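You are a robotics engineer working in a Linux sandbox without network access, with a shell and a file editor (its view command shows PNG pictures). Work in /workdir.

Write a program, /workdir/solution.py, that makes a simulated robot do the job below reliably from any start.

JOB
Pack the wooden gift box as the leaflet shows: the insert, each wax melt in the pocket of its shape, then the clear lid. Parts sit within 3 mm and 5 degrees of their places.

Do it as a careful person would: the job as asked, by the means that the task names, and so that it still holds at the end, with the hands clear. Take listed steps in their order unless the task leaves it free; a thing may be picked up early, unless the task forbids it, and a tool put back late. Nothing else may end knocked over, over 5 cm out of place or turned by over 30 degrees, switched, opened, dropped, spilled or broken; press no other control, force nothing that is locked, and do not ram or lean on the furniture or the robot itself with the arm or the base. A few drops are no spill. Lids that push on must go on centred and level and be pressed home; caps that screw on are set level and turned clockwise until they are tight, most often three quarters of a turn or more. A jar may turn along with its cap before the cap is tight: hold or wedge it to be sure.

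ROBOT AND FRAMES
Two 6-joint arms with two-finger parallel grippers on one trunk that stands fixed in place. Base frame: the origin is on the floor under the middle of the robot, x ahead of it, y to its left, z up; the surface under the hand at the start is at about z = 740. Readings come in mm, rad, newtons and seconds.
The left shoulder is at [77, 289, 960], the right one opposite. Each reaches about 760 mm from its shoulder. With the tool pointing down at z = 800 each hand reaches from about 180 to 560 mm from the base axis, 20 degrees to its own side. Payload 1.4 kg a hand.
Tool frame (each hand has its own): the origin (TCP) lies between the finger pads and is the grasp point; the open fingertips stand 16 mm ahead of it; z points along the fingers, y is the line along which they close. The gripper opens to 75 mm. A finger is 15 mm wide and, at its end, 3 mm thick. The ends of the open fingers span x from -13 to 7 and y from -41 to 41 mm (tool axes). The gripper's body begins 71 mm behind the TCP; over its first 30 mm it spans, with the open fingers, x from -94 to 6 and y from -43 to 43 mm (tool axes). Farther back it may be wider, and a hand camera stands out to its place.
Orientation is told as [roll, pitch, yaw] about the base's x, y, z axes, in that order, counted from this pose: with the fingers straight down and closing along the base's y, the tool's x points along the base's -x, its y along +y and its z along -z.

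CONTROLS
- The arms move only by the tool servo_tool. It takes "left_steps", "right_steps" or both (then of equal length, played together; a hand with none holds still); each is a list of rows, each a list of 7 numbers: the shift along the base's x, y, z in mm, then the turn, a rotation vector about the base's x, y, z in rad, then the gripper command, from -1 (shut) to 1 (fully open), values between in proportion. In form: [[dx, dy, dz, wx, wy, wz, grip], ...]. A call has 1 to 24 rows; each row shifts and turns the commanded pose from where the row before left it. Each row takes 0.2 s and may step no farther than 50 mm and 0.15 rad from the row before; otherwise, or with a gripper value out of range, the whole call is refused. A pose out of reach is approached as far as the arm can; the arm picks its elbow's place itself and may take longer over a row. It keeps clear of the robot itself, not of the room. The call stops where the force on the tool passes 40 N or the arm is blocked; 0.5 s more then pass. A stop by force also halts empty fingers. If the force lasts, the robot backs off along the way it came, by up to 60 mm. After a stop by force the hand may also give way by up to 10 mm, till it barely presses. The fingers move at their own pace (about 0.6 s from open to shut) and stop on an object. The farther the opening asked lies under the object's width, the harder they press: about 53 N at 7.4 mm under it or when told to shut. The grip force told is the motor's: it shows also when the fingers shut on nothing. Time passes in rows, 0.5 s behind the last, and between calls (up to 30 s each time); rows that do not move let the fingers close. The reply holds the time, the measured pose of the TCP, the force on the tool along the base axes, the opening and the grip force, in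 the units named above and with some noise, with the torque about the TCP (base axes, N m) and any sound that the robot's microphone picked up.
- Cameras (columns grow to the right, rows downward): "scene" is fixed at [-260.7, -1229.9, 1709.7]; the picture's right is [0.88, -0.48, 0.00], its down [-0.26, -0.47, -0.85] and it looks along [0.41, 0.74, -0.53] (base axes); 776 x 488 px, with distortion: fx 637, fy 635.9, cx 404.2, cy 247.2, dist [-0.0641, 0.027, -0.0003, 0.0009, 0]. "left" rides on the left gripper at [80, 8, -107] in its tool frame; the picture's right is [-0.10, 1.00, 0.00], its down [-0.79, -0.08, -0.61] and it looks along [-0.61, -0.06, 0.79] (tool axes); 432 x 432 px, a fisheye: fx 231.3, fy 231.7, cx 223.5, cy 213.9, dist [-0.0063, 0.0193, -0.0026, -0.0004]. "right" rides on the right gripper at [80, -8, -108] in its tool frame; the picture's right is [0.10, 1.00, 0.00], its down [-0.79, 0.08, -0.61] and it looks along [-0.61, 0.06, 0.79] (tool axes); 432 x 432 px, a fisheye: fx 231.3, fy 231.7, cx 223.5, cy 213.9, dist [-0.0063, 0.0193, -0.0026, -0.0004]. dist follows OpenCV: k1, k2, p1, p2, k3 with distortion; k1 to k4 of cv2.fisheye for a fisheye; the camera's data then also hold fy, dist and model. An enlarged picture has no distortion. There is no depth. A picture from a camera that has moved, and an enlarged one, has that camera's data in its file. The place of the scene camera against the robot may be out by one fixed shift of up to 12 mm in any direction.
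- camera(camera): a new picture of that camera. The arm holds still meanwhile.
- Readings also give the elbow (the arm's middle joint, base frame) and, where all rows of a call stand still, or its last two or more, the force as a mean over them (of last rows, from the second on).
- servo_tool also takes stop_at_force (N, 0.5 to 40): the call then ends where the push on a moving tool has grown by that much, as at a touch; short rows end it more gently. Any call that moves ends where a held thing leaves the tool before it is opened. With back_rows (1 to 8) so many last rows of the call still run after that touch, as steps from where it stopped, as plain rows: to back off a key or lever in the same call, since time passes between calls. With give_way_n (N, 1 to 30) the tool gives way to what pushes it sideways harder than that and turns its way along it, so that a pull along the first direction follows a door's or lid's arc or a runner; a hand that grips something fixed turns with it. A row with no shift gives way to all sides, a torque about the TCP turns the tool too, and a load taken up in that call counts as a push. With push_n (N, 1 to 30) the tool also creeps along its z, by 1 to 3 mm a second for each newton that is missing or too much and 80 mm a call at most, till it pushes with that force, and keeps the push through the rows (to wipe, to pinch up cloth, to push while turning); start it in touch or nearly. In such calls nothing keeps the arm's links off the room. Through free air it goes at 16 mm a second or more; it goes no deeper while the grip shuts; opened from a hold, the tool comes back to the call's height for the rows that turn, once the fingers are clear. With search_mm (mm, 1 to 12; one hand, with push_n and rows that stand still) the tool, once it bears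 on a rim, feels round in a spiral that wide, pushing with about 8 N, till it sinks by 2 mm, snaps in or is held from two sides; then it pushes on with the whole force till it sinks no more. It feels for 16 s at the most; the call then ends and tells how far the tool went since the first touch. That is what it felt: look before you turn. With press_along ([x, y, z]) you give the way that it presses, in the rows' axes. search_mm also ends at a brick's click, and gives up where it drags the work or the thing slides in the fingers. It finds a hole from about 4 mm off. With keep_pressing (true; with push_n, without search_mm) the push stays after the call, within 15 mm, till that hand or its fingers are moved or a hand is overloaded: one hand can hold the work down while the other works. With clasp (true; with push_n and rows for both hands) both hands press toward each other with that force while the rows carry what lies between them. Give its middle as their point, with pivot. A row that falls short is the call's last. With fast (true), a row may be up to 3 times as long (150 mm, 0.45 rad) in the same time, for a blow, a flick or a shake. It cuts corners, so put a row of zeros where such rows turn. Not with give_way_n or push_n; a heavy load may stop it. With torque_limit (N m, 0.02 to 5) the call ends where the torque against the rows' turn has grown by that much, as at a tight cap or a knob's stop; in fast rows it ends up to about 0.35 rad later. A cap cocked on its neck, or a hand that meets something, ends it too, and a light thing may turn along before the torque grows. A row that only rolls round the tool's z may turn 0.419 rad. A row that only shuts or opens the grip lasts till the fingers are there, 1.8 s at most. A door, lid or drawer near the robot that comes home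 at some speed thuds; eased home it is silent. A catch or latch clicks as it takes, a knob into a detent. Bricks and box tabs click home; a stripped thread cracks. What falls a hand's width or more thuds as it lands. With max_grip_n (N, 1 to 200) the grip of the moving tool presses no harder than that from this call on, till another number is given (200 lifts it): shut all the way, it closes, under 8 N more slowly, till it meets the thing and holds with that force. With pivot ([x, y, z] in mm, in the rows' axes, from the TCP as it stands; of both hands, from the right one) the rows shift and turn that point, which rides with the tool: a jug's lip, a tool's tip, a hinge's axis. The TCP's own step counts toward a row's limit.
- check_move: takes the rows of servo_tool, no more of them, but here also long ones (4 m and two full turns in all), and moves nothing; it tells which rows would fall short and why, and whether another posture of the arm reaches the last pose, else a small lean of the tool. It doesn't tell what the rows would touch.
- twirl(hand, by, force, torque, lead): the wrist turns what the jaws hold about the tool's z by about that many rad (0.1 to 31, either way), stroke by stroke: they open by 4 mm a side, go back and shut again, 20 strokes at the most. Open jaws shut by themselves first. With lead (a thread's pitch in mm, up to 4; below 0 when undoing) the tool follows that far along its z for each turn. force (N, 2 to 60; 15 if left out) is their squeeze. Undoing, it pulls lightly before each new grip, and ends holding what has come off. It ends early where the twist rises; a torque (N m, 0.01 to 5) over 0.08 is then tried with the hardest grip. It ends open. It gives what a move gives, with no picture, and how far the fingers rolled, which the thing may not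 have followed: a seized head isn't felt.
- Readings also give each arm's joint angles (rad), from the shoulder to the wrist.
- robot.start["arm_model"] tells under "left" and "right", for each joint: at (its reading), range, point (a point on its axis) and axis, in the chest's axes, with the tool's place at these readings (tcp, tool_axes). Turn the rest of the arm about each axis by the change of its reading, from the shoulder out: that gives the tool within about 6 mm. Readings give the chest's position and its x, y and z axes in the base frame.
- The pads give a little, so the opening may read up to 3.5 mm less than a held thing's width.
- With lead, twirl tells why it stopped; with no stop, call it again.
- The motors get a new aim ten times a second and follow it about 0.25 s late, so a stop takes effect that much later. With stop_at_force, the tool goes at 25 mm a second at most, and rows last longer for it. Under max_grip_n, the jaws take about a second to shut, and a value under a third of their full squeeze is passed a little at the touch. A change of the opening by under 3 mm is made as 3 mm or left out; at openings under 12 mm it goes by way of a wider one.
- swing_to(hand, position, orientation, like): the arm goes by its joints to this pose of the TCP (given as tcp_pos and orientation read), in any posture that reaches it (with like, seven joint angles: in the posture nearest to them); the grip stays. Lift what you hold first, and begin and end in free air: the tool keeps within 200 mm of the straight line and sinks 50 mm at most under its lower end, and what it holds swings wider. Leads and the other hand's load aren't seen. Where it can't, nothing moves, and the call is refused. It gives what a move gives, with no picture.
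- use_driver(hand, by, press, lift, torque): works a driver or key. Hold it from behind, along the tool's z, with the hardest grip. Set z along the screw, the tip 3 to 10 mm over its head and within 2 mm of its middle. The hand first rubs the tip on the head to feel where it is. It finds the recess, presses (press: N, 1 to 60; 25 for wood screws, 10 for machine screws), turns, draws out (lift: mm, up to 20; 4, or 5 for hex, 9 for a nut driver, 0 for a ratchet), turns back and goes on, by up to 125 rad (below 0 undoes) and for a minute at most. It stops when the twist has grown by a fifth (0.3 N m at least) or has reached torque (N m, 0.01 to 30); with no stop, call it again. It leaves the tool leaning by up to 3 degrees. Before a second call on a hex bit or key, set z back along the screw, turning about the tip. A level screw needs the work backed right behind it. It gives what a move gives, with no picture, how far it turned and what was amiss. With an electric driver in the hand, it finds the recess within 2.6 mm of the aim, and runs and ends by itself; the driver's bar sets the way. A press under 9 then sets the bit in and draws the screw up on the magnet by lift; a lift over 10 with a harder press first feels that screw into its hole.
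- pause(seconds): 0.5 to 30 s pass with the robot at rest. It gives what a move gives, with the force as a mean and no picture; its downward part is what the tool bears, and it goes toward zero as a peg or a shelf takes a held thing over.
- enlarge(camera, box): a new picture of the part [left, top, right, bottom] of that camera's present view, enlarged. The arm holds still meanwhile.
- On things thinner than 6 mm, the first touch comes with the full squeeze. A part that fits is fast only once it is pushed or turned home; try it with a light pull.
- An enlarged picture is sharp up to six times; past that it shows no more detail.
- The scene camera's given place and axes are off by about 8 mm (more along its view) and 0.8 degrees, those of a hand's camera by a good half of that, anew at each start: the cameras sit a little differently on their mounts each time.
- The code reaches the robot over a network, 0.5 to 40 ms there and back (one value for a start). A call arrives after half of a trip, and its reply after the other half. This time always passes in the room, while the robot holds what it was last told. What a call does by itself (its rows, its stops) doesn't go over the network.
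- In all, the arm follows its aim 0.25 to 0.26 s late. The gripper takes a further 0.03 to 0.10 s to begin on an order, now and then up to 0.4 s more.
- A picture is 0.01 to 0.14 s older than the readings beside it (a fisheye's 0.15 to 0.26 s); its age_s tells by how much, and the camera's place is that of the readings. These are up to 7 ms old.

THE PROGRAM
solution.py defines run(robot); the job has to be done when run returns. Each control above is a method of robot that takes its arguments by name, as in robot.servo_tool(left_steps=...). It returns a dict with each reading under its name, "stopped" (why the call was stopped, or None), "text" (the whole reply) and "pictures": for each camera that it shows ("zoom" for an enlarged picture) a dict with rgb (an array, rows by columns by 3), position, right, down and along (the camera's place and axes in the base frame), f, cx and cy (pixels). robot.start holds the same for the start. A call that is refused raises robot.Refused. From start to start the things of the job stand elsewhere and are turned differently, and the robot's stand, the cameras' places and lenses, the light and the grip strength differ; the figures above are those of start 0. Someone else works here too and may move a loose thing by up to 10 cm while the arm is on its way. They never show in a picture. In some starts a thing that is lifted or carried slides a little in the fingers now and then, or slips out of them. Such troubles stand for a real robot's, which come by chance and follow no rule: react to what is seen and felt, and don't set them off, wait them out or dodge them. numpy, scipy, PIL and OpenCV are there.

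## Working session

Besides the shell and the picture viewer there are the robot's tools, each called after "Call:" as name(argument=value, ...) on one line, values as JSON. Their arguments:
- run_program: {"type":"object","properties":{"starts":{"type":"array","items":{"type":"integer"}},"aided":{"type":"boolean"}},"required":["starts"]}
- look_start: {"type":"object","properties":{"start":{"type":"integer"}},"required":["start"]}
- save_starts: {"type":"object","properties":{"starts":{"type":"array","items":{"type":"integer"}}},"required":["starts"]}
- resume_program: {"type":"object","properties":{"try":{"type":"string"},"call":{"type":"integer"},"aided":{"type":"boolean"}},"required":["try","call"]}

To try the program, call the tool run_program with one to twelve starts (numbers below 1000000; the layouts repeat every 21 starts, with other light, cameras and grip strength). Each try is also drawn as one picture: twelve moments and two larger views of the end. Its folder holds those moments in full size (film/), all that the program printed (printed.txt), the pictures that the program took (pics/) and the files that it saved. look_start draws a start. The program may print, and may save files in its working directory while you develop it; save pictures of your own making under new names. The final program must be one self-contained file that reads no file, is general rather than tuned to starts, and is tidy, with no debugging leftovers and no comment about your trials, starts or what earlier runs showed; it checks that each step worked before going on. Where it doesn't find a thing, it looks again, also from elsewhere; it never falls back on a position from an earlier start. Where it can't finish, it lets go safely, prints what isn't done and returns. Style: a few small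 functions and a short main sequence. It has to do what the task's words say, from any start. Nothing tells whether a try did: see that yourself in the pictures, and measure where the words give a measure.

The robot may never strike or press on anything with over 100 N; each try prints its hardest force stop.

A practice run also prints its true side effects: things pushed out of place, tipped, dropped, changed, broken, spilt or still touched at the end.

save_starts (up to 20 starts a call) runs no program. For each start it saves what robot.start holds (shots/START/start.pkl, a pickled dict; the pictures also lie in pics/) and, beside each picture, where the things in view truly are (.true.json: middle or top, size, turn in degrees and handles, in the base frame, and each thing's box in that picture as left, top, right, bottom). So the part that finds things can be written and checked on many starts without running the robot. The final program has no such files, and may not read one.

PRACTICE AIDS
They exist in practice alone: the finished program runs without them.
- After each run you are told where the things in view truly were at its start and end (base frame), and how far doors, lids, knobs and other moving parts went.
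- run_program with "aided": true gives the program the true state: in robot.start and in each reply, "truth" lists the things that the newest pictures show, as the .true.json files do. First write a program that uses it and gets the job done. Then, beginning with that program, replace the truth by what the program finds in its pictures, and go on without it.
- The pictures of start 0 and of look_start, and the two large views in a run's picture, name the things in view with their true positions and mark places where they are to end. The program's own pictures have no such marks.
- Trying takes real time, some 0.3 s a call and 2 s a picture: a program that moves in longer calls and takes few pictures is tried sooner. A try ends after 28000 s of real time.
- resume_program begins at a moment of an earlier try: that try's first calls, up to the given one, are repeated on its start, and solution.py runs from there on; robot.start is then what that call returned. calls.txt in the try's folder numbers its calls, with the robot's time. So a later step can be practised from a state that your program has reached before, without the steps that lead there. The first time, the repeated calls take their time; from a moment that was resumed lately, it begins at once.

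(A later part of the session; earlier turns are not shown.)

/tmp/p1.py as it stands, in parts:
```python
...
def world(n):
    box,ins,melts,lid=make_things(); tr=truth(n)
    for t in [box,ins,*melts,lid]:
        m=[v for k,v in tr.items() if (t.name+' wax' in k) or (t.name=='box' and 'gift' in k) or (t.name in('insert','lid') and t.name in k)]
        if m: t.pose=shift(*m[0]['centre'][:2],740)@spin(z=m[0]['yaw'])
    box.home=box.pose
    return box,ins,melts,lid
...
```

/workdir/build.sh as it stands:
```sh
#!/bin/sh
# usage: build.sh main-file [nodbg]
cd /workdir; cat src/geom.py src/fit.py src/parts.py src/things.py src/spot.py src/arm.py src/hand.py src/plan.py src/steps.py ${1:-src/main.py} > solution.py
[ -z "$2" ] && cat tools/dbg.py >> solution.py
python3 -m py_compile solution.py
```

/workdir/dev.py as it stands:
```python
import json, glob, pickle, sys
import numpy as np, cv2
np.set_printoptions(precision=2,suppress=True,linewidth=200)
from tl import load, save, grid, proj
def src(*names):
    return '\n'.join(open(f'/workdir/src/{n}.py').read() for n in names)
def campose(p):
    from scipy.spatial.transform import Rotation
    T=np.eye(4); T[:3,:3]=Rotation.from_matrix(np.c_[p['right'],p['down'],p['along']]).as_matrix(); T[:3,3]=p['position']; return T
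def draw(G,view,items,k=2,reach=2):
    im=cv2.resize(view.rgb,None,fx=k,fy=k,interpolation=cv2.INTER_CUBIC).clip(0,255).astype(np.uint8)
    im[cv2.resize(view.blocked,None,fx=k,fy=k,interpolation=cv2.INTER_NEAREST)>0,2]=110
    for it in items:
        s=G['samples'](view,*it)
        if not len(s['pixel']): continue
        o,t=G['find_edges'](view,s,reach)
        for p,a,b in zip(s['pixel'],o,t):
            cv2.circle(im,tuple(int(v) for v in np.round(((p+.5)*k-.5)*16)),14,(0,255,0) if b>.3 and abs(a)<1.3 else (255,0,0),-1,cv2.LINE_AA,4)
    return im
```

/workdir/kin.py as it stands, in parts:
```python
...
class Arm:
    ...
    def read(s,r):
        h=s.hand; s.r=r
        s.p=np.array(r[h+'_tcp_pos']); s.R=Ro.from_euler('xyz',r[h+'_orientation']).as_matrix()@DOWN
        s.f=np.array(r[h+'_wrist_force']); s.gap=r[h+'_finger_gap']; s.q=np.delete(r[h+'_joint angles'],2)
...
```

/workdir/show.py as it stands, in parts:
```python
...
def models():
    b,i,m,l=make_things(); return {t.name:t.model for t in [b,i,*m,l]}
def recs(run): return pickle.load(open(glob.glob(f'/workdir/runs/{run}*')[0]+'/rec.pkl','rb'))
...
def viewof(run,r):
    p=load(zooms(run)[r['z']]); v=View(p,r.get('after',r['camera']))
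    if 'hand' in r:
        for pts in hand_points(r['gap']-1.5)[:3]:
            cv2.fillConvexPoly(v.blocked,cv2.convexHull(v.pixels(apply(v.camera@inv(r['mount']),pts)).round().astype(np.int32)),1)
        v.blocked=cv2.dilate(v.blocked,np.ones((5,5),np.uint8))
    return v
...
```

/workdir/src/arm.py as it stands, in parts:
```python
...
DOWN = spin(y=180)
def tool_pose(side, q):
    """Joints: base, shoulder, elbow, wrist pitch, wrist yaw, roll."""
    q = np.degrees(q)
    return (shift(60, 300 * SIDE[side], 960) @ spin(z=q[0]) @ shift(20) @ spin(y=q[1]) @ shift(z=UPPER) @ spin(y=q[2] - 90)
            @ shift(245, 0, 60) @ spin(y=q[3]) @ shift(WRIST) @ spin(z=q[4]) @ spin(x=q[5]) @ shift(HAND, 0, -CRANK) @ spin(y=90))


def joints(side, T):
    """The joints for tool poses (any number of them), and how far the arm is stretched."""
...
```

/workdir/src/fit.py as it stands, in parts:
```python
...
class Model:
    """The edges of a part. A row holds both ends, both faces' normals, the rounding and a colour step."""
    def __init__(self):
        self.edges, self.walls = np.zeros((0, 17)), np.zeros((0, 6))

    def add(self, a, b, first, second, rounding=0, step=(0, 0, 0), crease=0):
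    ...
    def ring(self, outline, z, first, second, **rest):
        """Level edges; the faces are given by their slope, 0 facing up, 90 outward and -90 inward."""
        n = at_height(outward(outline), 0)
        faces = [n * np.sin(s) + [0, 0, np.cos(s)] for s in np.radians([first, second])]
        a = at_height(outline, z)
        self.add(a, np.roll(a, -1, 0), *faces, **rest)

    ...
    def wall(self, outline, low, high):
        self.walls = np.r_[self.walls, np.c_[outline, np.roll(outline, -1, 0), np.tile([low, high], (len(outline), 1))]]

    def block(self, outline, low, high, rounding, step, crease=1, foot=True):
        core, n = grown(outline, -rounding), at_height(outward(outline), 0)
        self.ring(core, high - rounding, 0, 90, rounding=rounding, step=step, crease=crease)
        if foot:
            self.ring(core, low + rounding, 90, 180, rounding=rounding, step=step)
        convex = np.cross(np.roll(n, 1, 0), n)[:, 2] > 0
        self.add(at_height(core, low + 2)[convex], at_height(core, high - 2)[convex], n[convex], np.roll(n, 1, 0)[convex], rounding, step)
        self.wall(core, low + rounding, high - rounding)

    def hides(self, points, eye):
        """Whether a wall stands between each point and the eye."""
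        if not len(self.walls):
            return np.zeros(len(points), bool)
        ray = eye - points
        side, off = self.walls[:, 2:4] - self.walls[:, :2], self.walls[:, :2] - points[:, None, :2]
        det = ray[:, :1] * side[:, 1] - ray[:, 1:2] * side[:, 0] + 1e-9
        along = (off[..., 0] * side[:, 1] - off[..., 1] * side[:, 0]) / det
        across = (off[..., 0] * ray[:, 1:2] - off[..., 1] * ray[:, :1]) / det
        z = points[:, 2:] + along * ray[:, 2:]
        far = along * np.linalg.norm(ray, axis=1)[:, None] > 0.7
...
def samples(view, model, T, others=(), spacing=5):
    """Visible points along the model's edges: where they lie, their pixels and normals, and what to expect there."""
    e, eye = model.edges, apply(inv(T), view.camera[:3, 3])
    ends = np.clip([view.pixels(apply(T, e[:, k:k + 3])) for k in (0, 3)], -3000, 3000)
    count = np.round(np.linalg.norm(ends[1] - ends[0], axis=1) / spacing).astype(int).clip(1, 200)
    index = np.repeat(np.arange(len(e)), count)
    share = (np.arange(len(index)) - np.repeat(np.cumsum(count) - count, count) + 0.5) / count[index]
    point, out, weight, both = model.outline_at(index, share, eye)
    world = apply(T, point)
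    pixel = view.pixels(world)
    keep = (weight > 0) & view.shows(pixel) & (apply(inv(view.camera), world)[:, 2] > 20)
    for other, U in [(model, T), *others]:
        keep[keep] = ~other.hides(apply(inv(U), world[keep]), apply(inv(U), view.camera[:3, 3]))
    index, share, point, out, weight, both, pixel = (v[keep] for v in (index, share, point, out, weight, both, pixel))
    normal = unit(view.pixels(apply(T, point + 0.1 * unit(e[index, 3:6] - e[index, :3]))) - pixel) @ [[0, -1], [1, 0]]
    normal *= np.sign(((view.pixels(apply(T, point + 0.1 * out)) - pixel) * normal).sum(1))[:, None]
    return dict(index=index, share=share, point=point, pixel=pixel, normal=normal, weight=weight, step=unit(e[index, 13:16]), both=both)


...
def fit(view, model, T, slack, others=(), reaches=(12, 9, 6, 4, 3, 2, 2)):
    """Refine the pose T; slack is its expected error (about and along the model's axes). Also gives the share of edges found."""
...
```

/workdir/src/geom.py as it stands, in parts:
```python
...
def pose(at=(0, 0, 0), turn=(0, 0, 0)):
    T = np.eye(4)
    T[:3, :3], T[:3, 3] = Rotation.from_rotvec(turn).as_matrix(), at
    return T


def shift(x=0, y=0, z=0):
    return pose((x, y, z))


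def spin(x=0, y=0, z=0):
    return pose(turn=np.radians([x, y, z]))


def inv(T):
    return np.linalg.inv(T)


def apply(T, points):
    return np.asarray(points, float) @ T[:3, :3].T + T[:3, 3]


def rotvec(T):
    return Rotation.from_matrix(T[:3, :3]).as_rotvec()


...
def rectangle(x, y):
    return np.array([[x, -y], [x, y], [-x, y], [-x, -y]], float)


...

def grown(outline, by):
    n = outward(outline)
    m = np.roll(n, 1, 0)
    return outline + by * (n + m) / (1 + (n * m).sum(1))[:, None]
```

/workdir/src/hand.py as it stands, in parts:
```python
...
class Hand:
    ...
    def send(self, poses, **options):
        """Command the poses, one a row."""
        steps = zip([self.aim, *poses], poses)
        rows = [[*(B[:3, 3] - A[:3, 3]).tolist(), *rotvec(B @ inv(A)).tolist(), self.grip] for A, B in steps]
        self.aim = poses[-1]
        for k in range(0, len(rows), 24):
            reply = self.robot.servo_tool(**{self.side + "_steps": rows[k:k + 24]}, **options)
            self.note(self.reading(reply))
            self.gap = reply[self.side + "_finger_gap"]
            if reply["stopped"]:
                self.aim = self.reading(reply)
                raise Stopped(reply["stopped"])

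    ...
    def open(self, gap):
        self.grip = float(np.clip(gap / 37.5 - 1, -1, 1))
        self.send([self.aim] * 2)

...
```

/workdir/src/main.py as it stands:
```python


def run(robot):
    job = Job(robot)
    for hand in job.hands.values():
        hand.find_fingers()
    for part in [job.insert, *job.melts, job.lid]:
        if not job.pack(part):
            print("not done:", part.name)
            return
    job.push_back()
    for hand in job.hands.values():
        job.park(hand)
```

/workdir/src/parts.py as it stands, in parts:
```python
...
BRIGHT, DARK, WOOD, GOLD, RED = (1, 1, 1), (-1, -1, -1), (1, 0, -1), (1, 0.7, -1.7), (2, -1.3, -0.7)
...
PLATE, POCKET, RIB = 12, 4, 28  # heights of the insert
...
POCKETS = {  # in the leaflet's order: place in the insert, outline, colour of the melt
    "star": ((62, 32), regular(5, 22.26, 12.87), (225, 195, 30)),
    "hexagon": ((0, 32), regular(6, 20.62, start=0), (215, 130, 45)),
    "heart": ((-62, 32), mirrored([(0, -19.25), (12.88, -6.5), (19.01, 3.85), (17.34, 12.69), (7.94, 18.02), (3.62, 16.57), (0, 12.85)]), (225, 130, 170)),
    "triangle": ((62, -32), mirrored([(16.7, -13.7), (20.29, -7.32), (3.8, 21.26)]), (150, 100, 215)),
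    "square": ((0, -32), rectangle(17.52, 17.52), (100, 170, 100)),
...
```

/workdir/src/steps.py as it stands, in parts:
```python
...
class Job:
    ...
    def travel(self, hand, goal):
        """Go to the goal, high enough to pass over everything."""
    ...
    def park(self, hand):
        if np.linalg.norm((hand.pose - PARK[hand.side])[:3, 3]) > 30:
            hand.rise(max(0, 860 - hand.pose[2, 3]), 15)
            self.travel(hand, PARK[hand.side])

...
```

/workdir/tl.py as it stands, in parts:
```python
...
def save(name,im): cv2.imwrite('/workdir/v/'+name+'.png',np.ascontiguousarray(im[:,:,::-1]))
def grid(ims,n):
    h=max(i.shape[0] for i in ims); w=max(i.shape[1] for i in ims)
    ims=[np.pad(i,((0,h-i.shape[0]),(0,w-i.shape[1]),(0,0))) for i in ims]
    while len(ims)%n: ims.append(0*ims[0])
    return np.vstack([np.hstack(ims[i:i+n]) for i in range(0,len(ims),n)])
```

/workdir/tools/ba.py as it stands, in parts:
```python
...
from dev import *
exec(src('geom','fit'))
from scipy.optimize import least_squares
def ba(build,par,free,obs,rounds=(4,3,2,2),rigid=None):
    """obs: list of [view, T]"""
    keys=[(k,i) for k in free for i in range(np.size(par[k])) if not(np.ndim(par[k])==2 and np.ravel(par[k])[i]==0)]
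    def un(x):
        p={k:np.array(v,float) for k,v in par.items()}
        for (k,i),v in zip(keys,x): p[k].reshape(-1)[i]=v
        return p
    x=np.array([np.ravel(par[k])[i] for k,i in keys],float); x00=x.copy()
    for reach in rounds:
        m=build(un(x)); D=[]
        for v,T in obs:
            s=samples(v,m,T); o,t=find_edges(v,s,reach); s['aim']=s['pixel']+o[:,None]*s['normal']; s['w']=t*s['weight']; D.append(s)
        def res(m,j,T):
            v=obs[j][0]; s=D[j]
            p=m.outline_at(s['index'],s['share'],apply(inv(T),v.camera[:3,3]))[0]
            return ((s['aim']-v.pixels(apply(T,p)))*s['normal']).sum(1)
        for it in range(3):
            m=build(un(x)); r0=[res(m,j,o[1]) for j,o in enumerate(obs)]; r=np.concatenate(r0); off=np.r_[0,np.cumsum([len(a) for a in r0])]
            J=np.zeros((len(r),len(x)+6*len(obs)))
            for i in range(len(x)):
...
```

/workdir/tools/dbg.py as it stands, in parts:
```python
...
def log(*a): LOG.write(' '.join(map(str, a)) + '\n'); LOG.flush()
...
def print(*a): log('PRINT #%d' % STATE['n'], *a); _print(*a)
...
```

View /workdir/v/f.png

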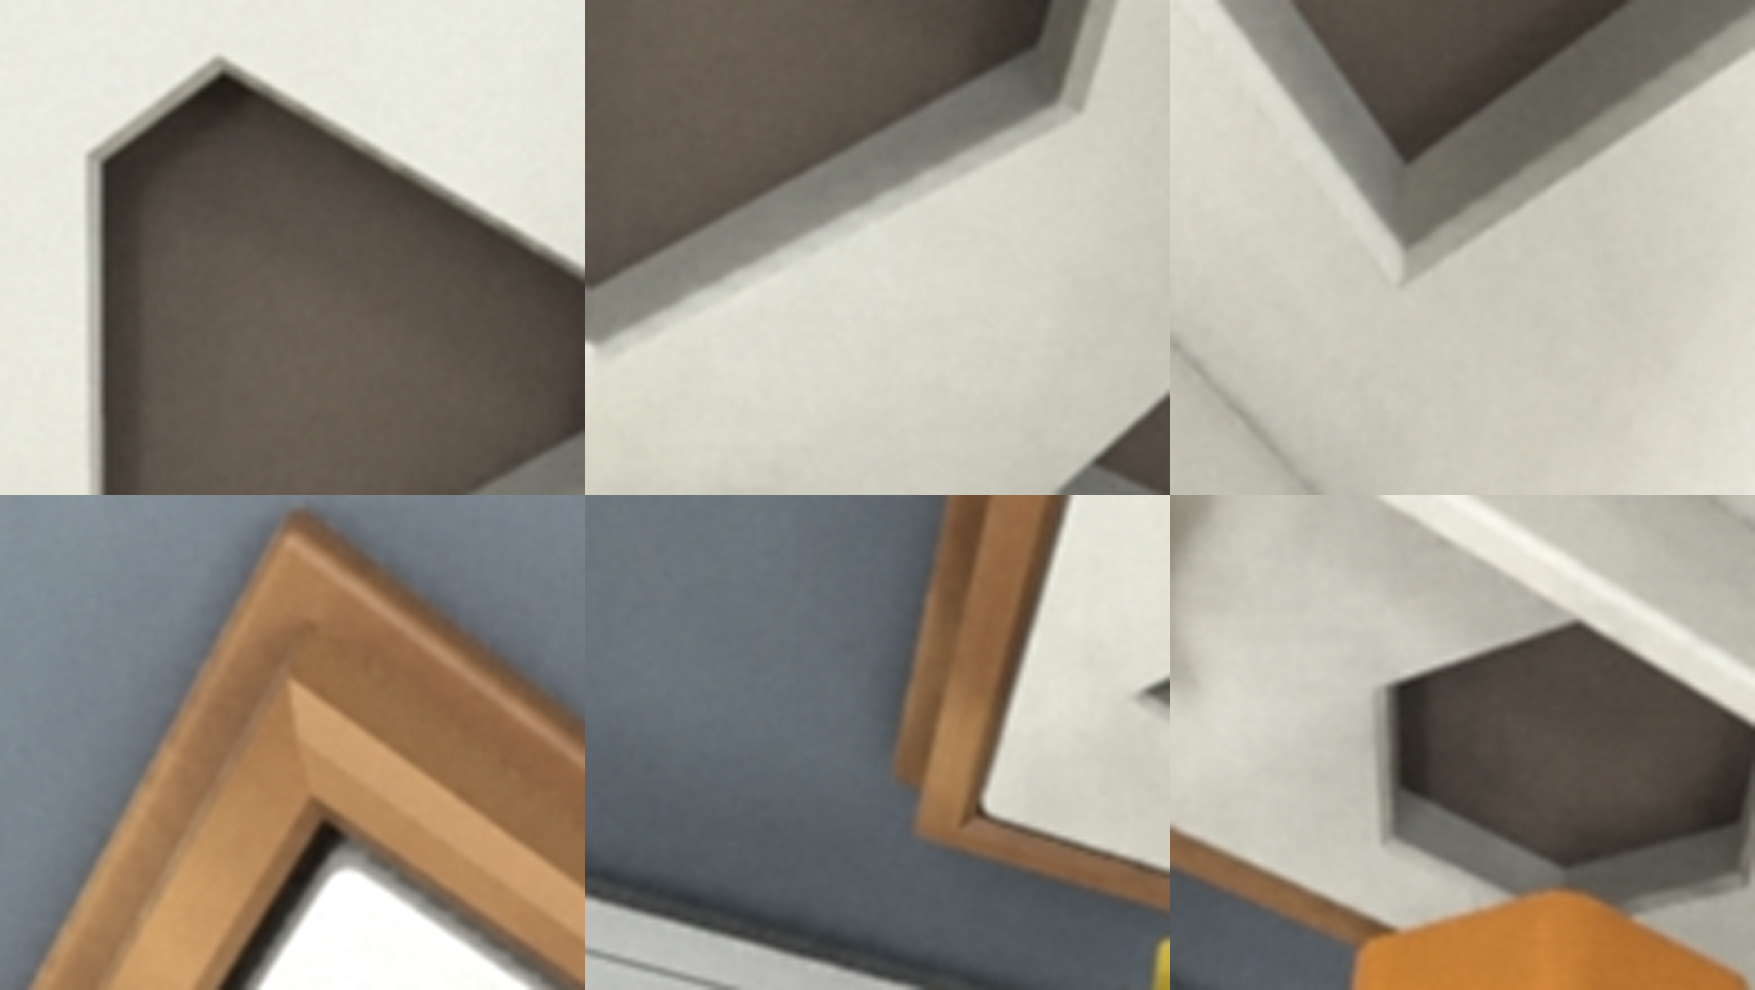

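```bash
cd /workdir && python3 - <<'E'
s=open('src/fit.py').read()
s=s.replace('''        self.edges, self.walls = np.zeros((0, 17)), np.zeros((0, 6))
''','''        self.edges, self.walls, self.tops = np.zeros((0, 17)), np.zeros((0, 6)), []
''')
s=s.replace('''        self.wall(core, low + rounding, high - rounding)

''','''        self.wall(core, low + rounding, high - rounding)
        self.tops.append((core, high - rounding))

    def covers(self, points, eye):
        """Whether a top face lies between each point and the eye."""
        hidden = np.zeros(len(points), bool)
        for outline, z in self.tops:
            share = (z - points[:, 2:]) / (eye[2] - points[:, 2:])
            hidden |= (np.abs(share[:, 0] - 0.5) < 0.5) & encloses(outline, (points + share * (eye - points))[:, :2])
        return hidden

''')
s=s.replace('''    for other, U in [(model, T), *others]:
        keep[keep] = ~other.hides(apply(inv(U), world[keep]), apply(inv(U), view.camera[:3, 3]))
''','''    keep[keep] = ~model.hides(point[keep], eye)
    for other, U in others:
        ray = apply(inv(U), world[keep]), apply(inv(U), view.camera[:3, 3])
        keep[keep] = ~(other.hides(*ray) | other.covers(*ray))
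''')
open('src/fit.py','w').write(s)
s=open('src/geom.py').read()
s=s.replace('''def grown(outline, by):''','''def encloses(outline, points):
    a, b = outline - points[:, None], np.roll(outline, -1, 0) - points[:, None]
    return np.abs(np.arctan2(a[..., 0] * b[..., 1] - a[..., 1] * b[..., 0], (a * b).sum(-1)).sum(1)) > 3


def grown(outline, by):''')
open('src/geom.py','w').write(s)
s=open('tools/ba.py').read()
s=s.replace("for v,T in obs:\n            s=samples(v,m,T)","for v,T,*O in obs:\n            s=samples(v,m,T,*O)")
s=s.replace("exec(src('geom','fit'))","exec(src('geom','fit','parts'))")
open('tools/ba.py','w').write(s)
E
cat > /tmp/a.py <<'E'
import sys; sys.path.insert(0,'/workdir'); sys.path.insert(0,'/workdir/tools')
import show; from show import *
from ba import ba
R=recs('013'); M=models(); ims=[]
par=dict(cw=1.,cd=1.15,floor=4.3,px=62.,py=32.,L=95.,W=62.,rnd=.8,rib=27.7,ribl=40.,ribw=2.,rr=1.,g=np.full(6,1e-3),ox=np.full(6,1e-3),oy=np.full(6,1e-3))
def build(p):
    model = Model()
    model.block(rectangle(p['L'], p['W']), 0, PLATE, p['rnd'], BRIGHT, 0.0, foot=False)
    model.block(rectangle(p['ribl'], p['ribw']), PLATE - 1, p['rib'], p['rr'], (0, 0, 0), 0.0, foot=False)
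    for k,(place, outline, _) in enumerate(POCKETS.values()):
        place=np.sign(place)*[p['px'],p['py']]+[p['ox'][k],p['oy'][k]]; outline=grown(outline,p['g'][k])
        low, high = outline + place, grown(outline, p['cw']) + place
        model.ring(high, PLATE, 0, -48, step=BRIGHT, crease=0.5)
        model.ring(low, PLATE - p['cd'], -48, -90, step=BRIGHT, crease=1)
        model.ring(low, p['floor'], -90, 0, step=BRIGHT, crease=-0.6)
        model.wall(low, POCKET, PLATE - 1)
        model.wall(high, PLATE - 1, PLATE)
    return model
m=build(par); obs=[]
rs=[r for r in R if r['name']=='insert' and r.get('ok') and not r['held']]
print(len(rs)); rs=rs[:9]+rs[9::4]
rng=np.random.default_rng(0)
for r in rs:
    v=viewof('013',r); T=r['pose']; others=[(M[o],U) for o,U in r['others'] if o not in('box','lid')]
    res=[fit(v,m,T@pose(rng.normal(0,1,3),rng.normal(0,.01,3)),(3,3,5,8,8,8),others,reaches=(9,6,4,3,2,2)) for k in range(5)]
    U,f=max(res,key=lambda r:r[1]); print(r['n'],' '.join('%.2f'%r[1] for r in res),end=' | '); obs.append([v,U,others])
p=ba(build,par,['cw','cd','floor','L','W','rnd','rib','ribl','ribw','g','ox','oy'],obs,rounds=(3,2,2,1.5))
print(p); m=build(p)
print(['%.2f'%fit(v,m,T,(3,3,5,8,8,8),o,reaches=(2,))[1] for v,T,o in obs])
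pickle.dump([(r['n'],o[1]) for r,o in zip(rs,obs)],open('/tmp/ins.pkl','wb'))
save('f',grid([draw(globals(),obs[k][0],[(m,obs[k][1],obs[k][2])],k=2) for k in (6,8,14,-2)],2))
E
python3 /tmp/a.py
```

```text
66
40 0.83 0.83 0.83 0.83 0.83 | 80 0.87 0.87 0.86 0.87 0.86 | 84 0.85 0.86 0.85 0.85 0.85 | 90 0.87 0.87 0.87 0.87 0.87 | 147 0.86 0.85 0.85 0.85 0.85 | 177 0.89 0.88 0.88 0.88 0.88 | 183 0.79 0.80 0.80 0.79 0.80 | 188 0.81 0.82 0.81 0.82 0.82 | 195 0.84 0.84 0.85 0.84 0.85 | 199 0.84 0.83 0.82 0.84 0.84 | 230 0.86 0.86 0.86 0.86 0.86 | 267 0.91 0.91 0.91 0.60 0.91 | 294 0.38 0.90 0.90 0.90 0.90 | 314 0.89 0.89 0.89 0.89 0.89 | 342 0.89 0.89 0.89 0.89 0.89 | 370 0.88 0.64 0.64 0.61 0.88 | 393 0.89 0.63 0.86 0.69 0.90 | 418 0.89 0.61 0.68 0.89 0.89 | 445 0.91 0.90 0.92 0.91 0.92 | 465 0.87 0.87 0.87 0.87 0.86 | 488 0.90 0.90 0.91 0.90 0.90 | 509 0.89 0.90 0.90 0.90 0.90 | 531 0.81 0.85 0.85 0.85 0.85 | 562 0.87 0.87 0.87 0.87 0.86 | rms 0.18423131942657264 inl 0.5599867486121527
{'cw': array(0.81), 'cd': array(1.27), 'floor': array(4.14), 'px': array(62.), 'py': array(32.), 'L': array(94.78), 'W': array(61.65), 'rnd': array(0.21), 'rib': array(28.24), 'ribl': array(40.13), 'ribw': array(1.86), 'rr': array(1.), 'g': array([ 0.03,  0.11,  0.05,  0.04, -0.01,  0.11]), 'ox': array([ 0.14, -0.07, -0.16,  0.08, -0.1 , -0.16]), 'oy': array([ 0.18, -0.02,  0.12, -0.01,  0.1 ,  0.01])}
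['0.83', '0.87', '0.87', '0.88', '0.85', '0.90', '0.82', '0.83', '0.87', '0.85', '0.90', '0.91', '0.92', '0.91', '0.91', '0.91', '0.92', '0.93', '0.91', '0.87', '0.89', '0.89', '0.90', '0.85']
```

View /workdir/v/f.png

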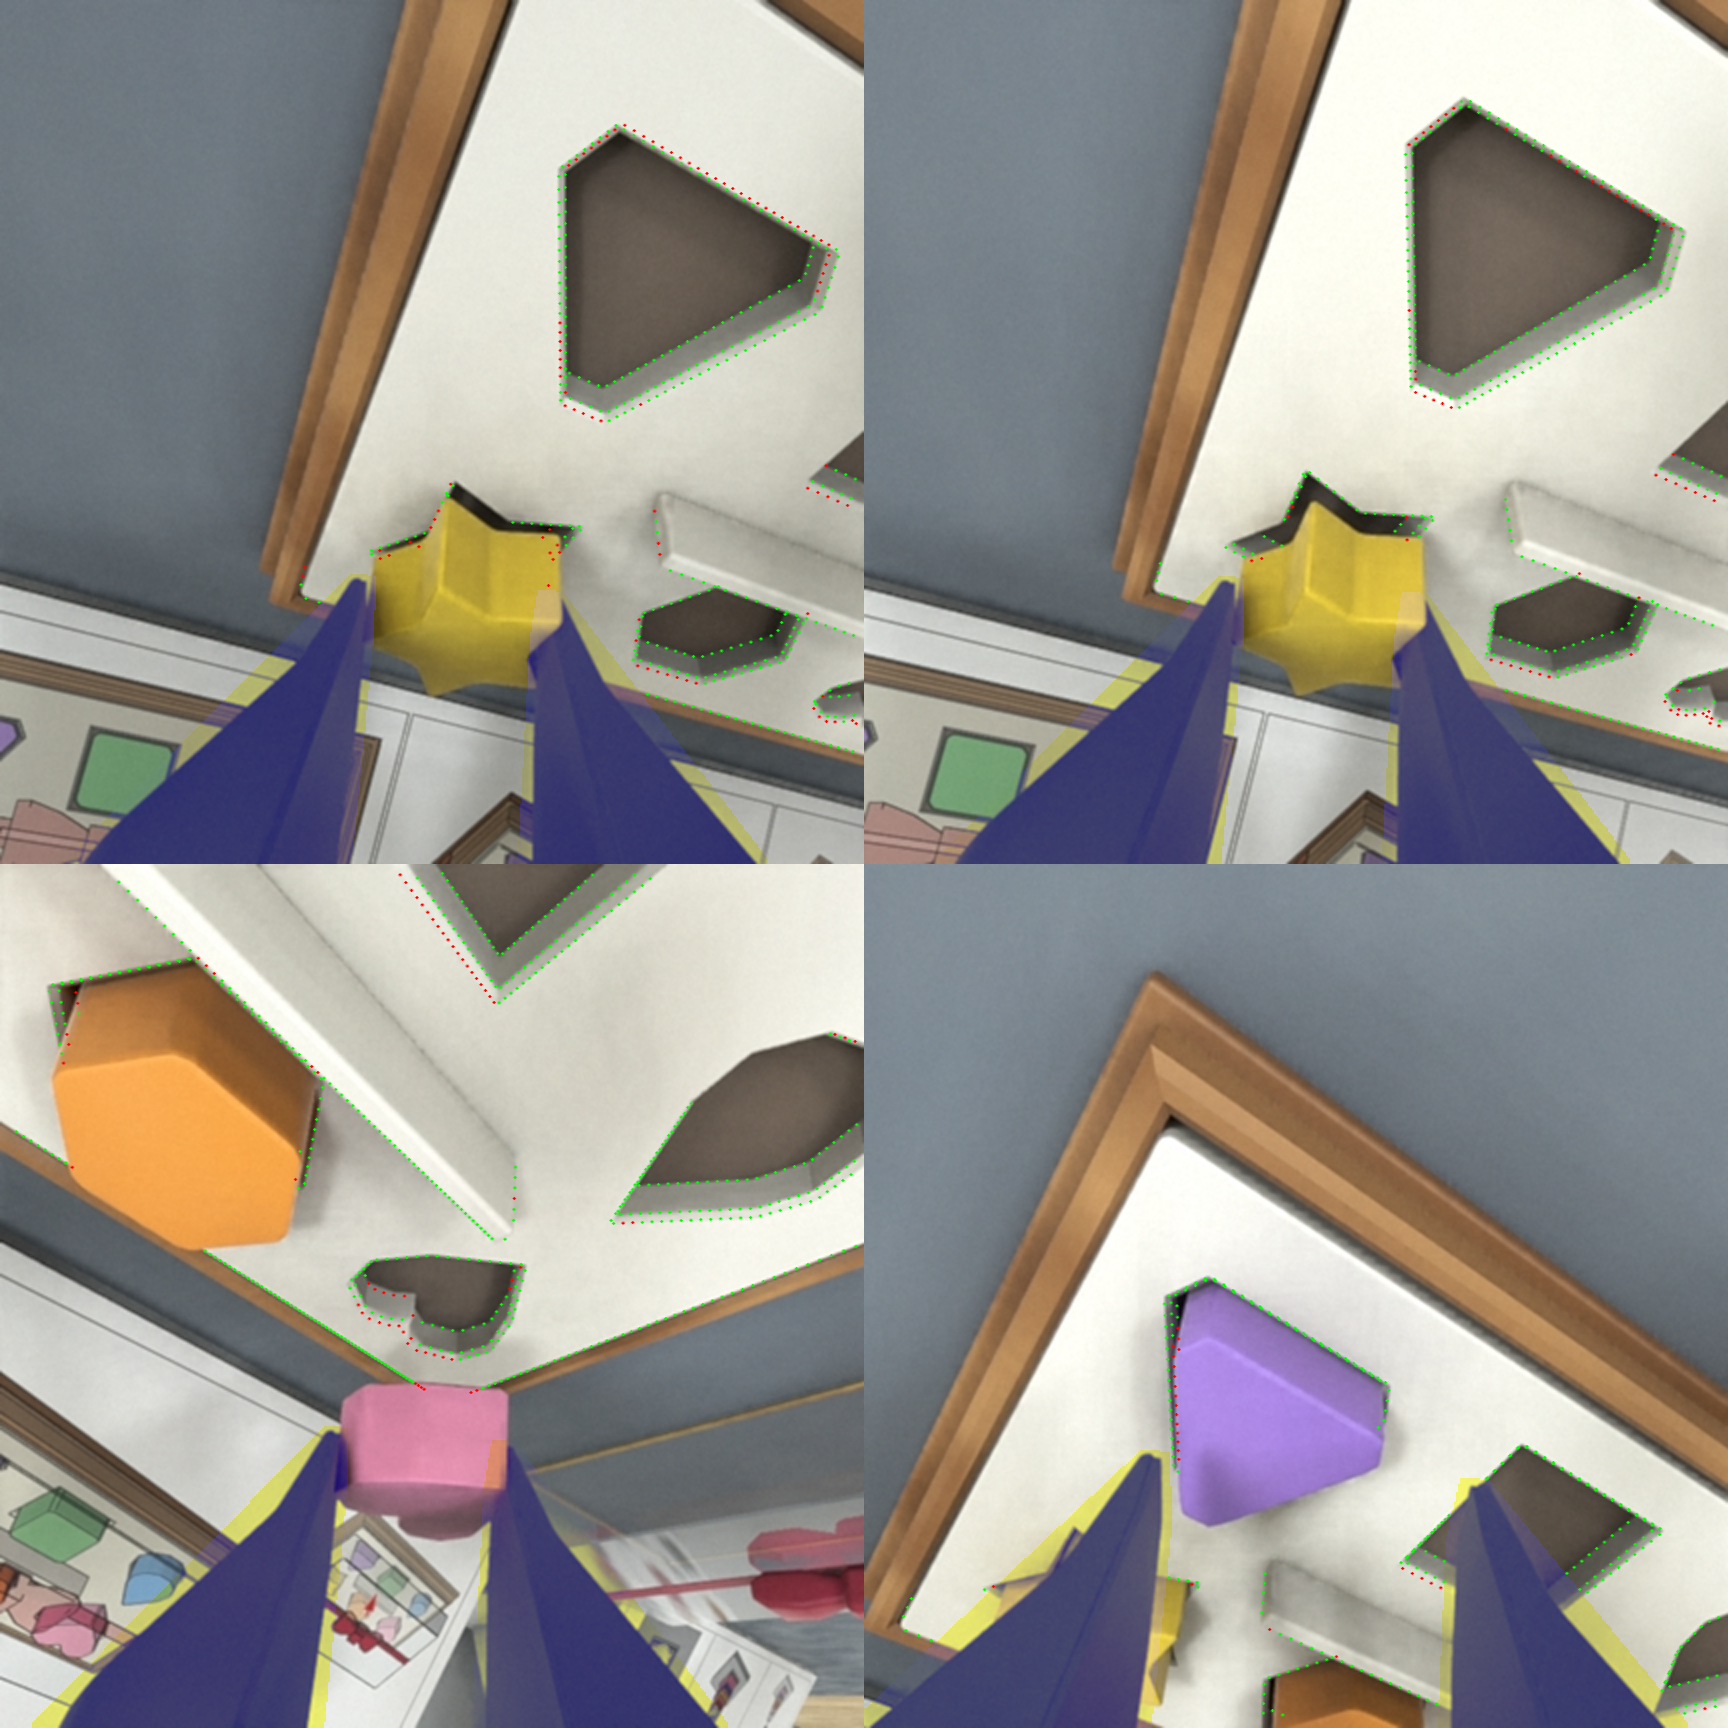

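```bash
cd /workdir
cat > /tmp/e.py <<'E'

def run(robot):
    job = Job(robot); hand = job.hands['right']; job.park(job.hands['left'])
    G = shift(560, 37, 830) @ spin(z=47) @ spin(y=-33) @ DOWN
    job.travel(hand, G)
    q0 = joints('right', G)[0]; rng = np.random.default_rng(0); out = {}
    def go(qs):
        hand.send([tool_pose('right', q) for q in qs]); r = STATE['last']
        return hand.motors.copy(), np.array(r['right_joint angles'])
    band = np.array([5, 22, 12, 19, 15, 13]) / 1000
    for style in ('step', 'ramp3', 'ramp8', 'ease', 'stepbig', 'dither', 'dither2'):
        rows = []
        for k in range(14):
            q = q0 + rng.normal(0, 0.006, 6); s = np.array([1, 1, 1, 1, 1, 1.])
            back = q - s * (2 * band + (0.05 if style == 'stepbig' else 0.018))
            if style.startswith('dither'):
                h = 2 if style == 'dither' else 1
                n = 22 // h
                qs = [q + (band * 1.0 + 0.012) * (1 - 0.75 * i / n) * (-1) ** i * (1 if h == 2 else 1.6) for i in range(n) for _ in range(h)] + [q, q]
            else:
                n = dict(step=1, stepbig=1, ramp3=3, ramp8=8, ease=6)[style]
                sh = np.arange(1, n + 1) / n
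                if style == 'ease': sh = (1 - np.cos(sh * np.pi)) / 2
                qs = [back] * 4 + [back + a * (q - back) for a in sh] + [q, q]
            m, j = go(qs); m2, j2 = go([q] * 2)
            rows.append(np.r_[(q - m), m2 - m] * 1000)
        rows = np.array(rows); log(style, 'mean', rows.mean(0), '\n    sd', rows.std(0)); out[style] = rows
    log(m, j)
    pickle.dump(out, open('j.pkl', 'wb'))
E
./build.sh /tmp/e.py
```

```text
(no output)
```

Call:
run_program(starts=[3,8], aided=true)

```text
start 3: the program ran to its end; ended at 13 s after 5 calls; force stops 0; side effects: none; picture: runs/014_start3/film.png
truly, at the start (base frame, mm): cream box insert middle [521.0, -258.0, 754.0], turned -1.0 degrees; pink heart wax melt middle [287.0, -280.0, 751.0], turned 157.0 degrees; orange hexagon wax melt middle [392.0, -7.0, 751.0], turned -56.0 degrees; yellow star wax melt middle [328.0, -54.0, 751.0], turned -91.0 degrees; blue drop wax melt middle [392.0, 98.0, 751.0], turned -126.0 degrees; green square wax melt middle [385.0, -233.0, 751.0], turned 76.0 degrees; purple triangle wax melt middle [364.0, -132.0, 751.0], turned -96.0 degrees; clear ribboned lid middle [508.0, 224.0, 767.0], turned 1.0 degrees; wooden gift box middle [518.0, -25.0, 749.0], turned -90.0 degrees; mould funnel middle [373.0, 365.0, 754.0], turned -80.0 degrees; pink mould half middle [478.0, 370.0, 786.0], turned -70.0 degrees; yellow mould band middle [343.0, 465.0, 746.0], turned -99.0 degrees; leaflet middle [733.0, -23.0, 873.0], turned -90.0 degrees
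truly, at the end (base frame, mm): cream box insert middle [521.0, -258.0, 754.0], turned -1.0 degrees; pink heart wax melt middle [287.0, -280.0, 751.0], turned 157.0 degrees; orange hexagon wax melt middle [392.0, -7.0, 751.0], turned -56.0 degrees; yellow star wax melt middle [328.0, -54.0, 751.0], turned -91.0 degrees; blue drop wax melt middle [392.0, 98.0, 751.0], turned -126.0 degrees; green square wax melt middle [385.0, -233.0, 751.0], turned 76.0 degrees; purple triangle wax melt middle [364.0, -132.0, 751.0], turned -96.0 degrees; clear ribboned lid middle [508.0, 224.0, 767.0], turned 1.0 degrees; wooden gift box middle [518.0, -25.0, 749.0], turned -90.0 degrees; leaflet middle [733.0, -23.0, 873.0], turned -90.0 degrees; mould funnel middle [373.0, 365.0, 754.0], turned -80.0 degrees; yellow mould band middle [343.0, 465.0, 746.0], turned -99.0 degrees; pink mould half middle [478.0, 370.0, 786.0], turned -70.0 degrees; red mould band middle [343.0, 565.0, 746.0], turned -85.0 degrees; steel mould foot middle [458.0, 515.0, 757.0], turned -90.0 degrees; blue mould band middle [373.0, 665.0, 746.0], turned -78.0 degrees
 qs]); r = STATE['last']
    ~~~~~~~~~^^^^^^^^^^^^^^^^^^^^^^^^^^^^^^^^^^^^^
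  File "solution.py", line 583, in send
    reply = self.robot.servo_tool(**{self.side + "_steps": rows[k:k + 24]}, **options)
  File "solution.py", line 1026, in call
    r = getattr(s.r, name)(**k); STATE['n'] += 1; STATE['z'] = STATE.get('z', -1) + (name == 'enlarge')
           ~~~~~~~~~~~~^^
Refused: row 1 steps farther than a row can; nothing moved

start 8: the program ran to its end; ended at 8 s after 4 calls; force stops 0; side effects: none; picture: runs/014_start8/film.png
truly, at the start (base frame, mm): cream box insert middle [615.0, -217.0, 754.0], turned -3.0 degrees; pink heart wax melt middle [485.0, 8.0, 751.0], turned 118.0 degrees; orange hexagon wax melt middle [430.0, 195.0, 751.0], turned -70.0 degrees; yellow star wax melt middle [421.0, -74.0, 751.0], turned -43.0 degrees; blue drop wax melt middle [444.0, -156.0, 751.0], turned 130.0 degrees; green square wax melt middle [424.0, -249.0, 751.0], turned -57.0 degrees; purple triangle wax melt middle [472.0, 79.0, 751.0], turned 123.0 degrees; clear ribboned lid middle [595.0, 200.0, 767.0], turned -1.0 degrees; yellow mould band middle [443.0, 465.0, 746.0], turned -99.0 degrees; mould funnel middle [473.0, 365.0, 754.0], turned -80.0 degrees; red mould band middle [443.0, 565.0, 746.0], turned -85.0 degrees; pink mould half middle [578.0, 370.0, 786.0], turned -70.0 degrees; steel mould foot middle [558.0, 515.0, 757.0], turned -90.0 degrees; blue mould band middle [473.0, 665.0, 746.0], turned -78.0 degrees; pink mould half middle [578.0, 655.0, 786.0], turned 75.0 degrees; wooden gift box middle [618.0, -25.0, 749.0], turned -90.0 degrees
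truly, at the end (base frame, mm): cream box insert middle [615.0, -217.0, 754.0], turned -3.0 degrees; pink heart wax melt middle [485.0, 8.0, 751.0], turned 118.0 degrees; orange hexagon wax melt middle [430.0, 195.0, 751.0], turned -70.0 degrees; yellow star wax melt middle [421.0, -74.0, 751.0], turned -43.0 degrees; blue drop wax melt middle [444.0, -156.0, 751.0], turned 130.0 degrees; green square wax melt middle [424.0, -249.0, 751.0], turned -57.0 degrees; purple triangle wax melt middle [472.0, 79.0, 751.0], turned 123.0 degrees; clear ribboned lid middle [595.0, 200.0, 767.0], turned -1.0 degrees; wooden gift box middle [618.0, -25.0, 749.0], turned -90.0 degrees; yellow mould band middle [443.0, 465.0, 746.0], turned -99.0 degrees; mould funnel middle [473.0, 365.0, 754.0], turned -80.0 degrees; leaflet middle [834.0, -37.0, 873.0], turned -90.0 degrees; red mould band middle [443.0, 565.0, 746.0], turned -85.0 degrees; pink mould half middle [578.0, 370.0, 786.0], turned -70.0 degrees; steel mould foot middle [558.0, 515.0, 757.0], turned -90.0 degrees; blue mould band middle [473.0, 665.0, 746.0], turned -78.0 degrees
 qs]); r = STATE['last']
    ~~~~~~~~~^^^^^^^^^^^^^^^^^^^^^^^^^^^^^^^^^^^^^
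  File "solution.py", line 583, in send
    reply = self.robot.servo_tool(**{self.side + "_steps": rows[k:k + 24]}, **options)
  File "solution.py", line 1026, in call
    r = getattr(s.r, name)(**k); STATE['n'] += 1; STATE['z'] = STATE.get('z', -1) + (name == 'enlarge')
           ~~~~~~~~~~~~^^
Refused: row 1 steps farther than a row can; nothing moved
```

```bash
cd /workdir && cat runs/014*/log.txt
```

```text
Traceback (most recent call last):
  File "solution.py", line 1079, in run
    try: _run(Spy(robot))
         ~~~~^^^^^^^^^^^^
  File "solution.py", line 1010, in run
    m, j = go(qs); m2, j2 = go([q] * 2)
           ~~^^^^
  File "solution.py", line 993, in go
    hand.send([tool_pose('right', q) for q in qs]); r = STATE['last']
    ~~~~~~~~~^^^^^^^^^^^^^^^^^^^^^^^^^^^^^^^^^^^^^
  File "solution.py", line 583, in send
    reply = self.robot.servo_tool(**{self.side + "_steps": rows[k:k + 24]}, **options)
  File "solution.py", line 1026, in call
    r = getattr(s.r, name)(**k); STATE['n'] += 1; STATE['z'] = STATE.get('z', -1) + (name == 'enlarge')
Refused: row 1 steps farther than a row can; nothing moved

PRINT #4  qs]); r = STATE['last']
    ~~~~~~~~~^^^^^^^^^^^^^^^^^^^^^^^^^^^^^^^^^^^^^
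  File "solution.py", line 583, in send
    reply = self.robot.servo_tool(**{self.side + "_steps": rows[k:k + 24]}, **options)
  File "solution.py", line 1026, in call
    r = getattr(s.r, name)(**k); STATE['n'] += 1; STATE['z'] = STATE.get('z', -1) + (name == 'enlarge')
           ~~~~~~~~~~~~^^
Refused: row 1 steps farther than a row can; nothing moved

END calls 4 sim 13 cpu 0
Traceback (most recent call last):
  File "solution.py", line 1079, in run
    try: _run(Spy(robot))
         ~~~~^^^^^^^^^^^^
  File "solution.py", line 1010, in run
    m, j = go(qs); m2, j2 = go([q] * 2)
           ~~^^^^
  File "solution.py", line 993, in go
    hand.send([tool_pose('right', q) for q in qs]); r = STATE['last']
    ~~~~~~~~~^^^^^^^^^^^^^^^^^^^^^^^^^^^^^^^^^^^^^
  File "solution.py", line 583, in send
    reply = self.robot.servo_tool(**{self.side + "_steps": rows[k:k + 24]}, **options)
  File "solution.py", line 1026, in call
    r = getattr(s.r, name)(**k); STATE['n'] += 1; STATE['z'] = STATE.get('z', -1) + (name == 'enlarge')
Refused: row 1 steps farther than a row can; nothing moved

PRINT #3  qs]); r = STATE['last']
    ~~~~~~~~~^^^^^^^^^^^^^^^^^^^^^^^^^^^^^^^^^^^^^
  File "solution.py", line 583, in send
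    reply = self.robot.servo_tool(**{self.side + "_steps": rows[k:k + 24]}, **options)
  File "solution.py", line 1026, in call
    r = getattr(s.r, name)(**k); STATE['n'] += 1; STATE['z'] = STATE.get('z', -1) + (name == 'enlarge')
           ~~~~~~~~~~~~^^
Refused: row 1 steps farther than a row can; nothing moved

END calls 3 sim 8 cpu 0
```

```bash
cd /workdir && python3 - <<'E'
s=open('src/hand.py').read()
old=s[s.index("        steps = zip([self.aim, *poses], poses)"):s.index("        self.aim = poses[-1]")]
new='''        rows = []
        for A, B in zip([self.aim, *poses], poses):
            step = np.r_[B[:3, 3] - A[:3, 3], rotvec(B @ inv(A))]
            count = int(max(np.linalg.norm(step[:3]) / 49, np.linalg.norm(step[3:]) / 0.148)) + 1
            rows += [[*(step / count).tolist(), self.grip]] * count
'''
s=s.replace(old,new); open('src/hand.py','w').write(s)
s=open('/tmp/e.py').read()
s=s.replace("s = np.array([1, 1, 1, 1, 1, 1.])","s = np.array([1, 1, -1, 1, 1, 1.])").replace("q + (band * 1.0 + 0.012)","q + s * (band * 1.0 + 0.012)")
open('/tmp/e.py','w').write(s)
E
./build.sh /tmp/e.py
```

```text
(no output)
```

Call:
run_program(starts=[3], aided=true)

```text
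start 3: the program ran to its end; ended at 465 s after 214 calls; force stops 0; side effects: none; picture: runs/015_start3/film.png
truly, at the start (base frame, mm): cream box insert middle [521.0, -258.0, 754.0], turned -1.0 degrees; pink heart wax melt middle [287.0, -280.0, 751.0], turned 157.0 degrees; orange hexagon wax melt middle [392.0, -7.0, 751.0], turned -56.0 degrees; yellow star wax melt middle [328.0, -54.0, 751.0], turned -91.0 degrees; blue drop wax melt middle [392.0, 98.0, 751.0], turned -126.0 degrees; green square wax melt middle [385.0, -233.0, 751.0], turned 76.0 degrees; purple triangle wax melt middle [364.0, -132.0, 751.0], turned -96.0 degrees; clear ribboned lid middle [508.0, 224.0, 767.0], turned 1.0 degrees; wooden gift box middle [518.0, -25.0, 749.0], turned -90.0 degrees; mould funnel middle [373.0, 365.0, 754.0], turned -80.0 degrees; pink mould half middle [478.0, 370.0, 786.0], turned -70.0 degrees; yellow mould band middle [343.0, 465.0, 746.0], turned -99.0 degrees; leaflet middle [733.0, -23.0, 873.0], turned -90.0 degrees
truly, at the end (base frame, mm): cream box insert middle [521.0, -258.0, 754.0], turned -1.0 degrees; pink heart wax melt middle [287.0, -280.0, 751.0], turned 157.0 degrees; orange hexagon wax melt middle [392.0, -7.0, 751.0], turned -56.0 degrees; yellow star wax melt middle [328.0, -54.0, 751.0], turned -91.0 degrees; blue drop wax melt middle [392.0, 98.0, 751.0], turned -126.0 degrees; green square wax melt middle [385.0, -233.0, 751.0], turned 76.0 degrees; purple triangle wax melt middle [364.0, -132.0, 751.0], turned -96.0 degrees; clear ribboned lid middle [508.0, 224.0, 767.0], turned 1.0 degrees; wooden gift box middle [518.0, -25.0, 749.0], turned -90.0 degrees; leaflet middle [733.0, -23.0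, 873.0], turned -90.0 degrees; mould funnel middle [373.0, 365.0, 754.0], turned -80.0 degrees; yellow mould band middle [343.0, 465.0, 746.0], turned -99.0 degrees; pink mould half middle [478.0, 370.0, 786.0], turned -70.0 degrees; red mould band middle [343.0, 565.0, 746.0], turned -85.0 degrees; steel mould foot middle [458.0, 515.0, 757.0], turned -90.0 degrees; blue mould band middle [373.0, 665.0, 746.0], turned -78.0 degrees
```

```bash
cd /workdir && cat runs/015*/log.txt
```

```text
step mean [  6.2  22.6 -13.2  13.8  11.1  12.6   0.1   0.9  -1.8   2.1   0.4   0.3] 
    sd [2.4 4.1 9.9 7.6 2.  2.2 0.2 1.8 3.9 4.  0.9 0.6]
ramp3 mean [ 5.1 20.1 -7.8 10.  11.2 11.4  0.1 -0.1  0.5  0.4  0.5  0.2] 
    sd [ 1.5  4.8 11.3  8.5  2.   2.1  0.3  1.4  2.9  2.9  1.   0.5]
ramp8 mean [ 6.7 19.6 -6.9  7.8 11.1 12.3  0.2  0.1 -0.2  0.1 -0.3  0.3] 
    sd [ 1.3  5.  11.2  8.2  3.   1.5  0.1  1.4  3.2  2.6  0.5  0.5]
ease mean [ 7.2 16.3 -0.9  6.8 10.6 11.6  0.2 -0.1  0.2 -0.3  0.1  0.1] 
    sd [1.  6.  9.7 7.3 1.8 1.4 0.1 0.9 2.  1.6 0.5 0.3]
stepbig mean [ 0.9 15.6 -2.   6.3 11.3 12.1  0.1  0.1 -0.4  0.2 -0.2  0.6] 
    sd [ 1.7  8.7 18.6 11.   2.7  2.1  0.2  0.4  1.1  0.9  0.9  0.9]
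dither mean [ -0.4 -13.5  12.3  -9.2   3.4  -0.5   0.    0.   -0.2   0.1  -0.2  -0.1] 
    sd [0.9 6.5 9.8 6.  1.9 1.9 0.2 0.6 1.1 0.6 0.6 0.3]
dither2 mean [ -1.2 -12.    5.   -6.7  -0.4  -2.4  -0.1   0.   -0.2   0.2   0.   -0. ] 
    sd [1.7 5.4 9.6 5.5 2.  1.7 0.1 0.4 1.  0.6 0.1 0.1]
[ 0.6  1.1  0.7  0.7  0.1 -0.2] [ 0.6  1.1  0.   0.7  0.7  1.4 -0.2]
END calls 214 sim 465 cpu 1
```

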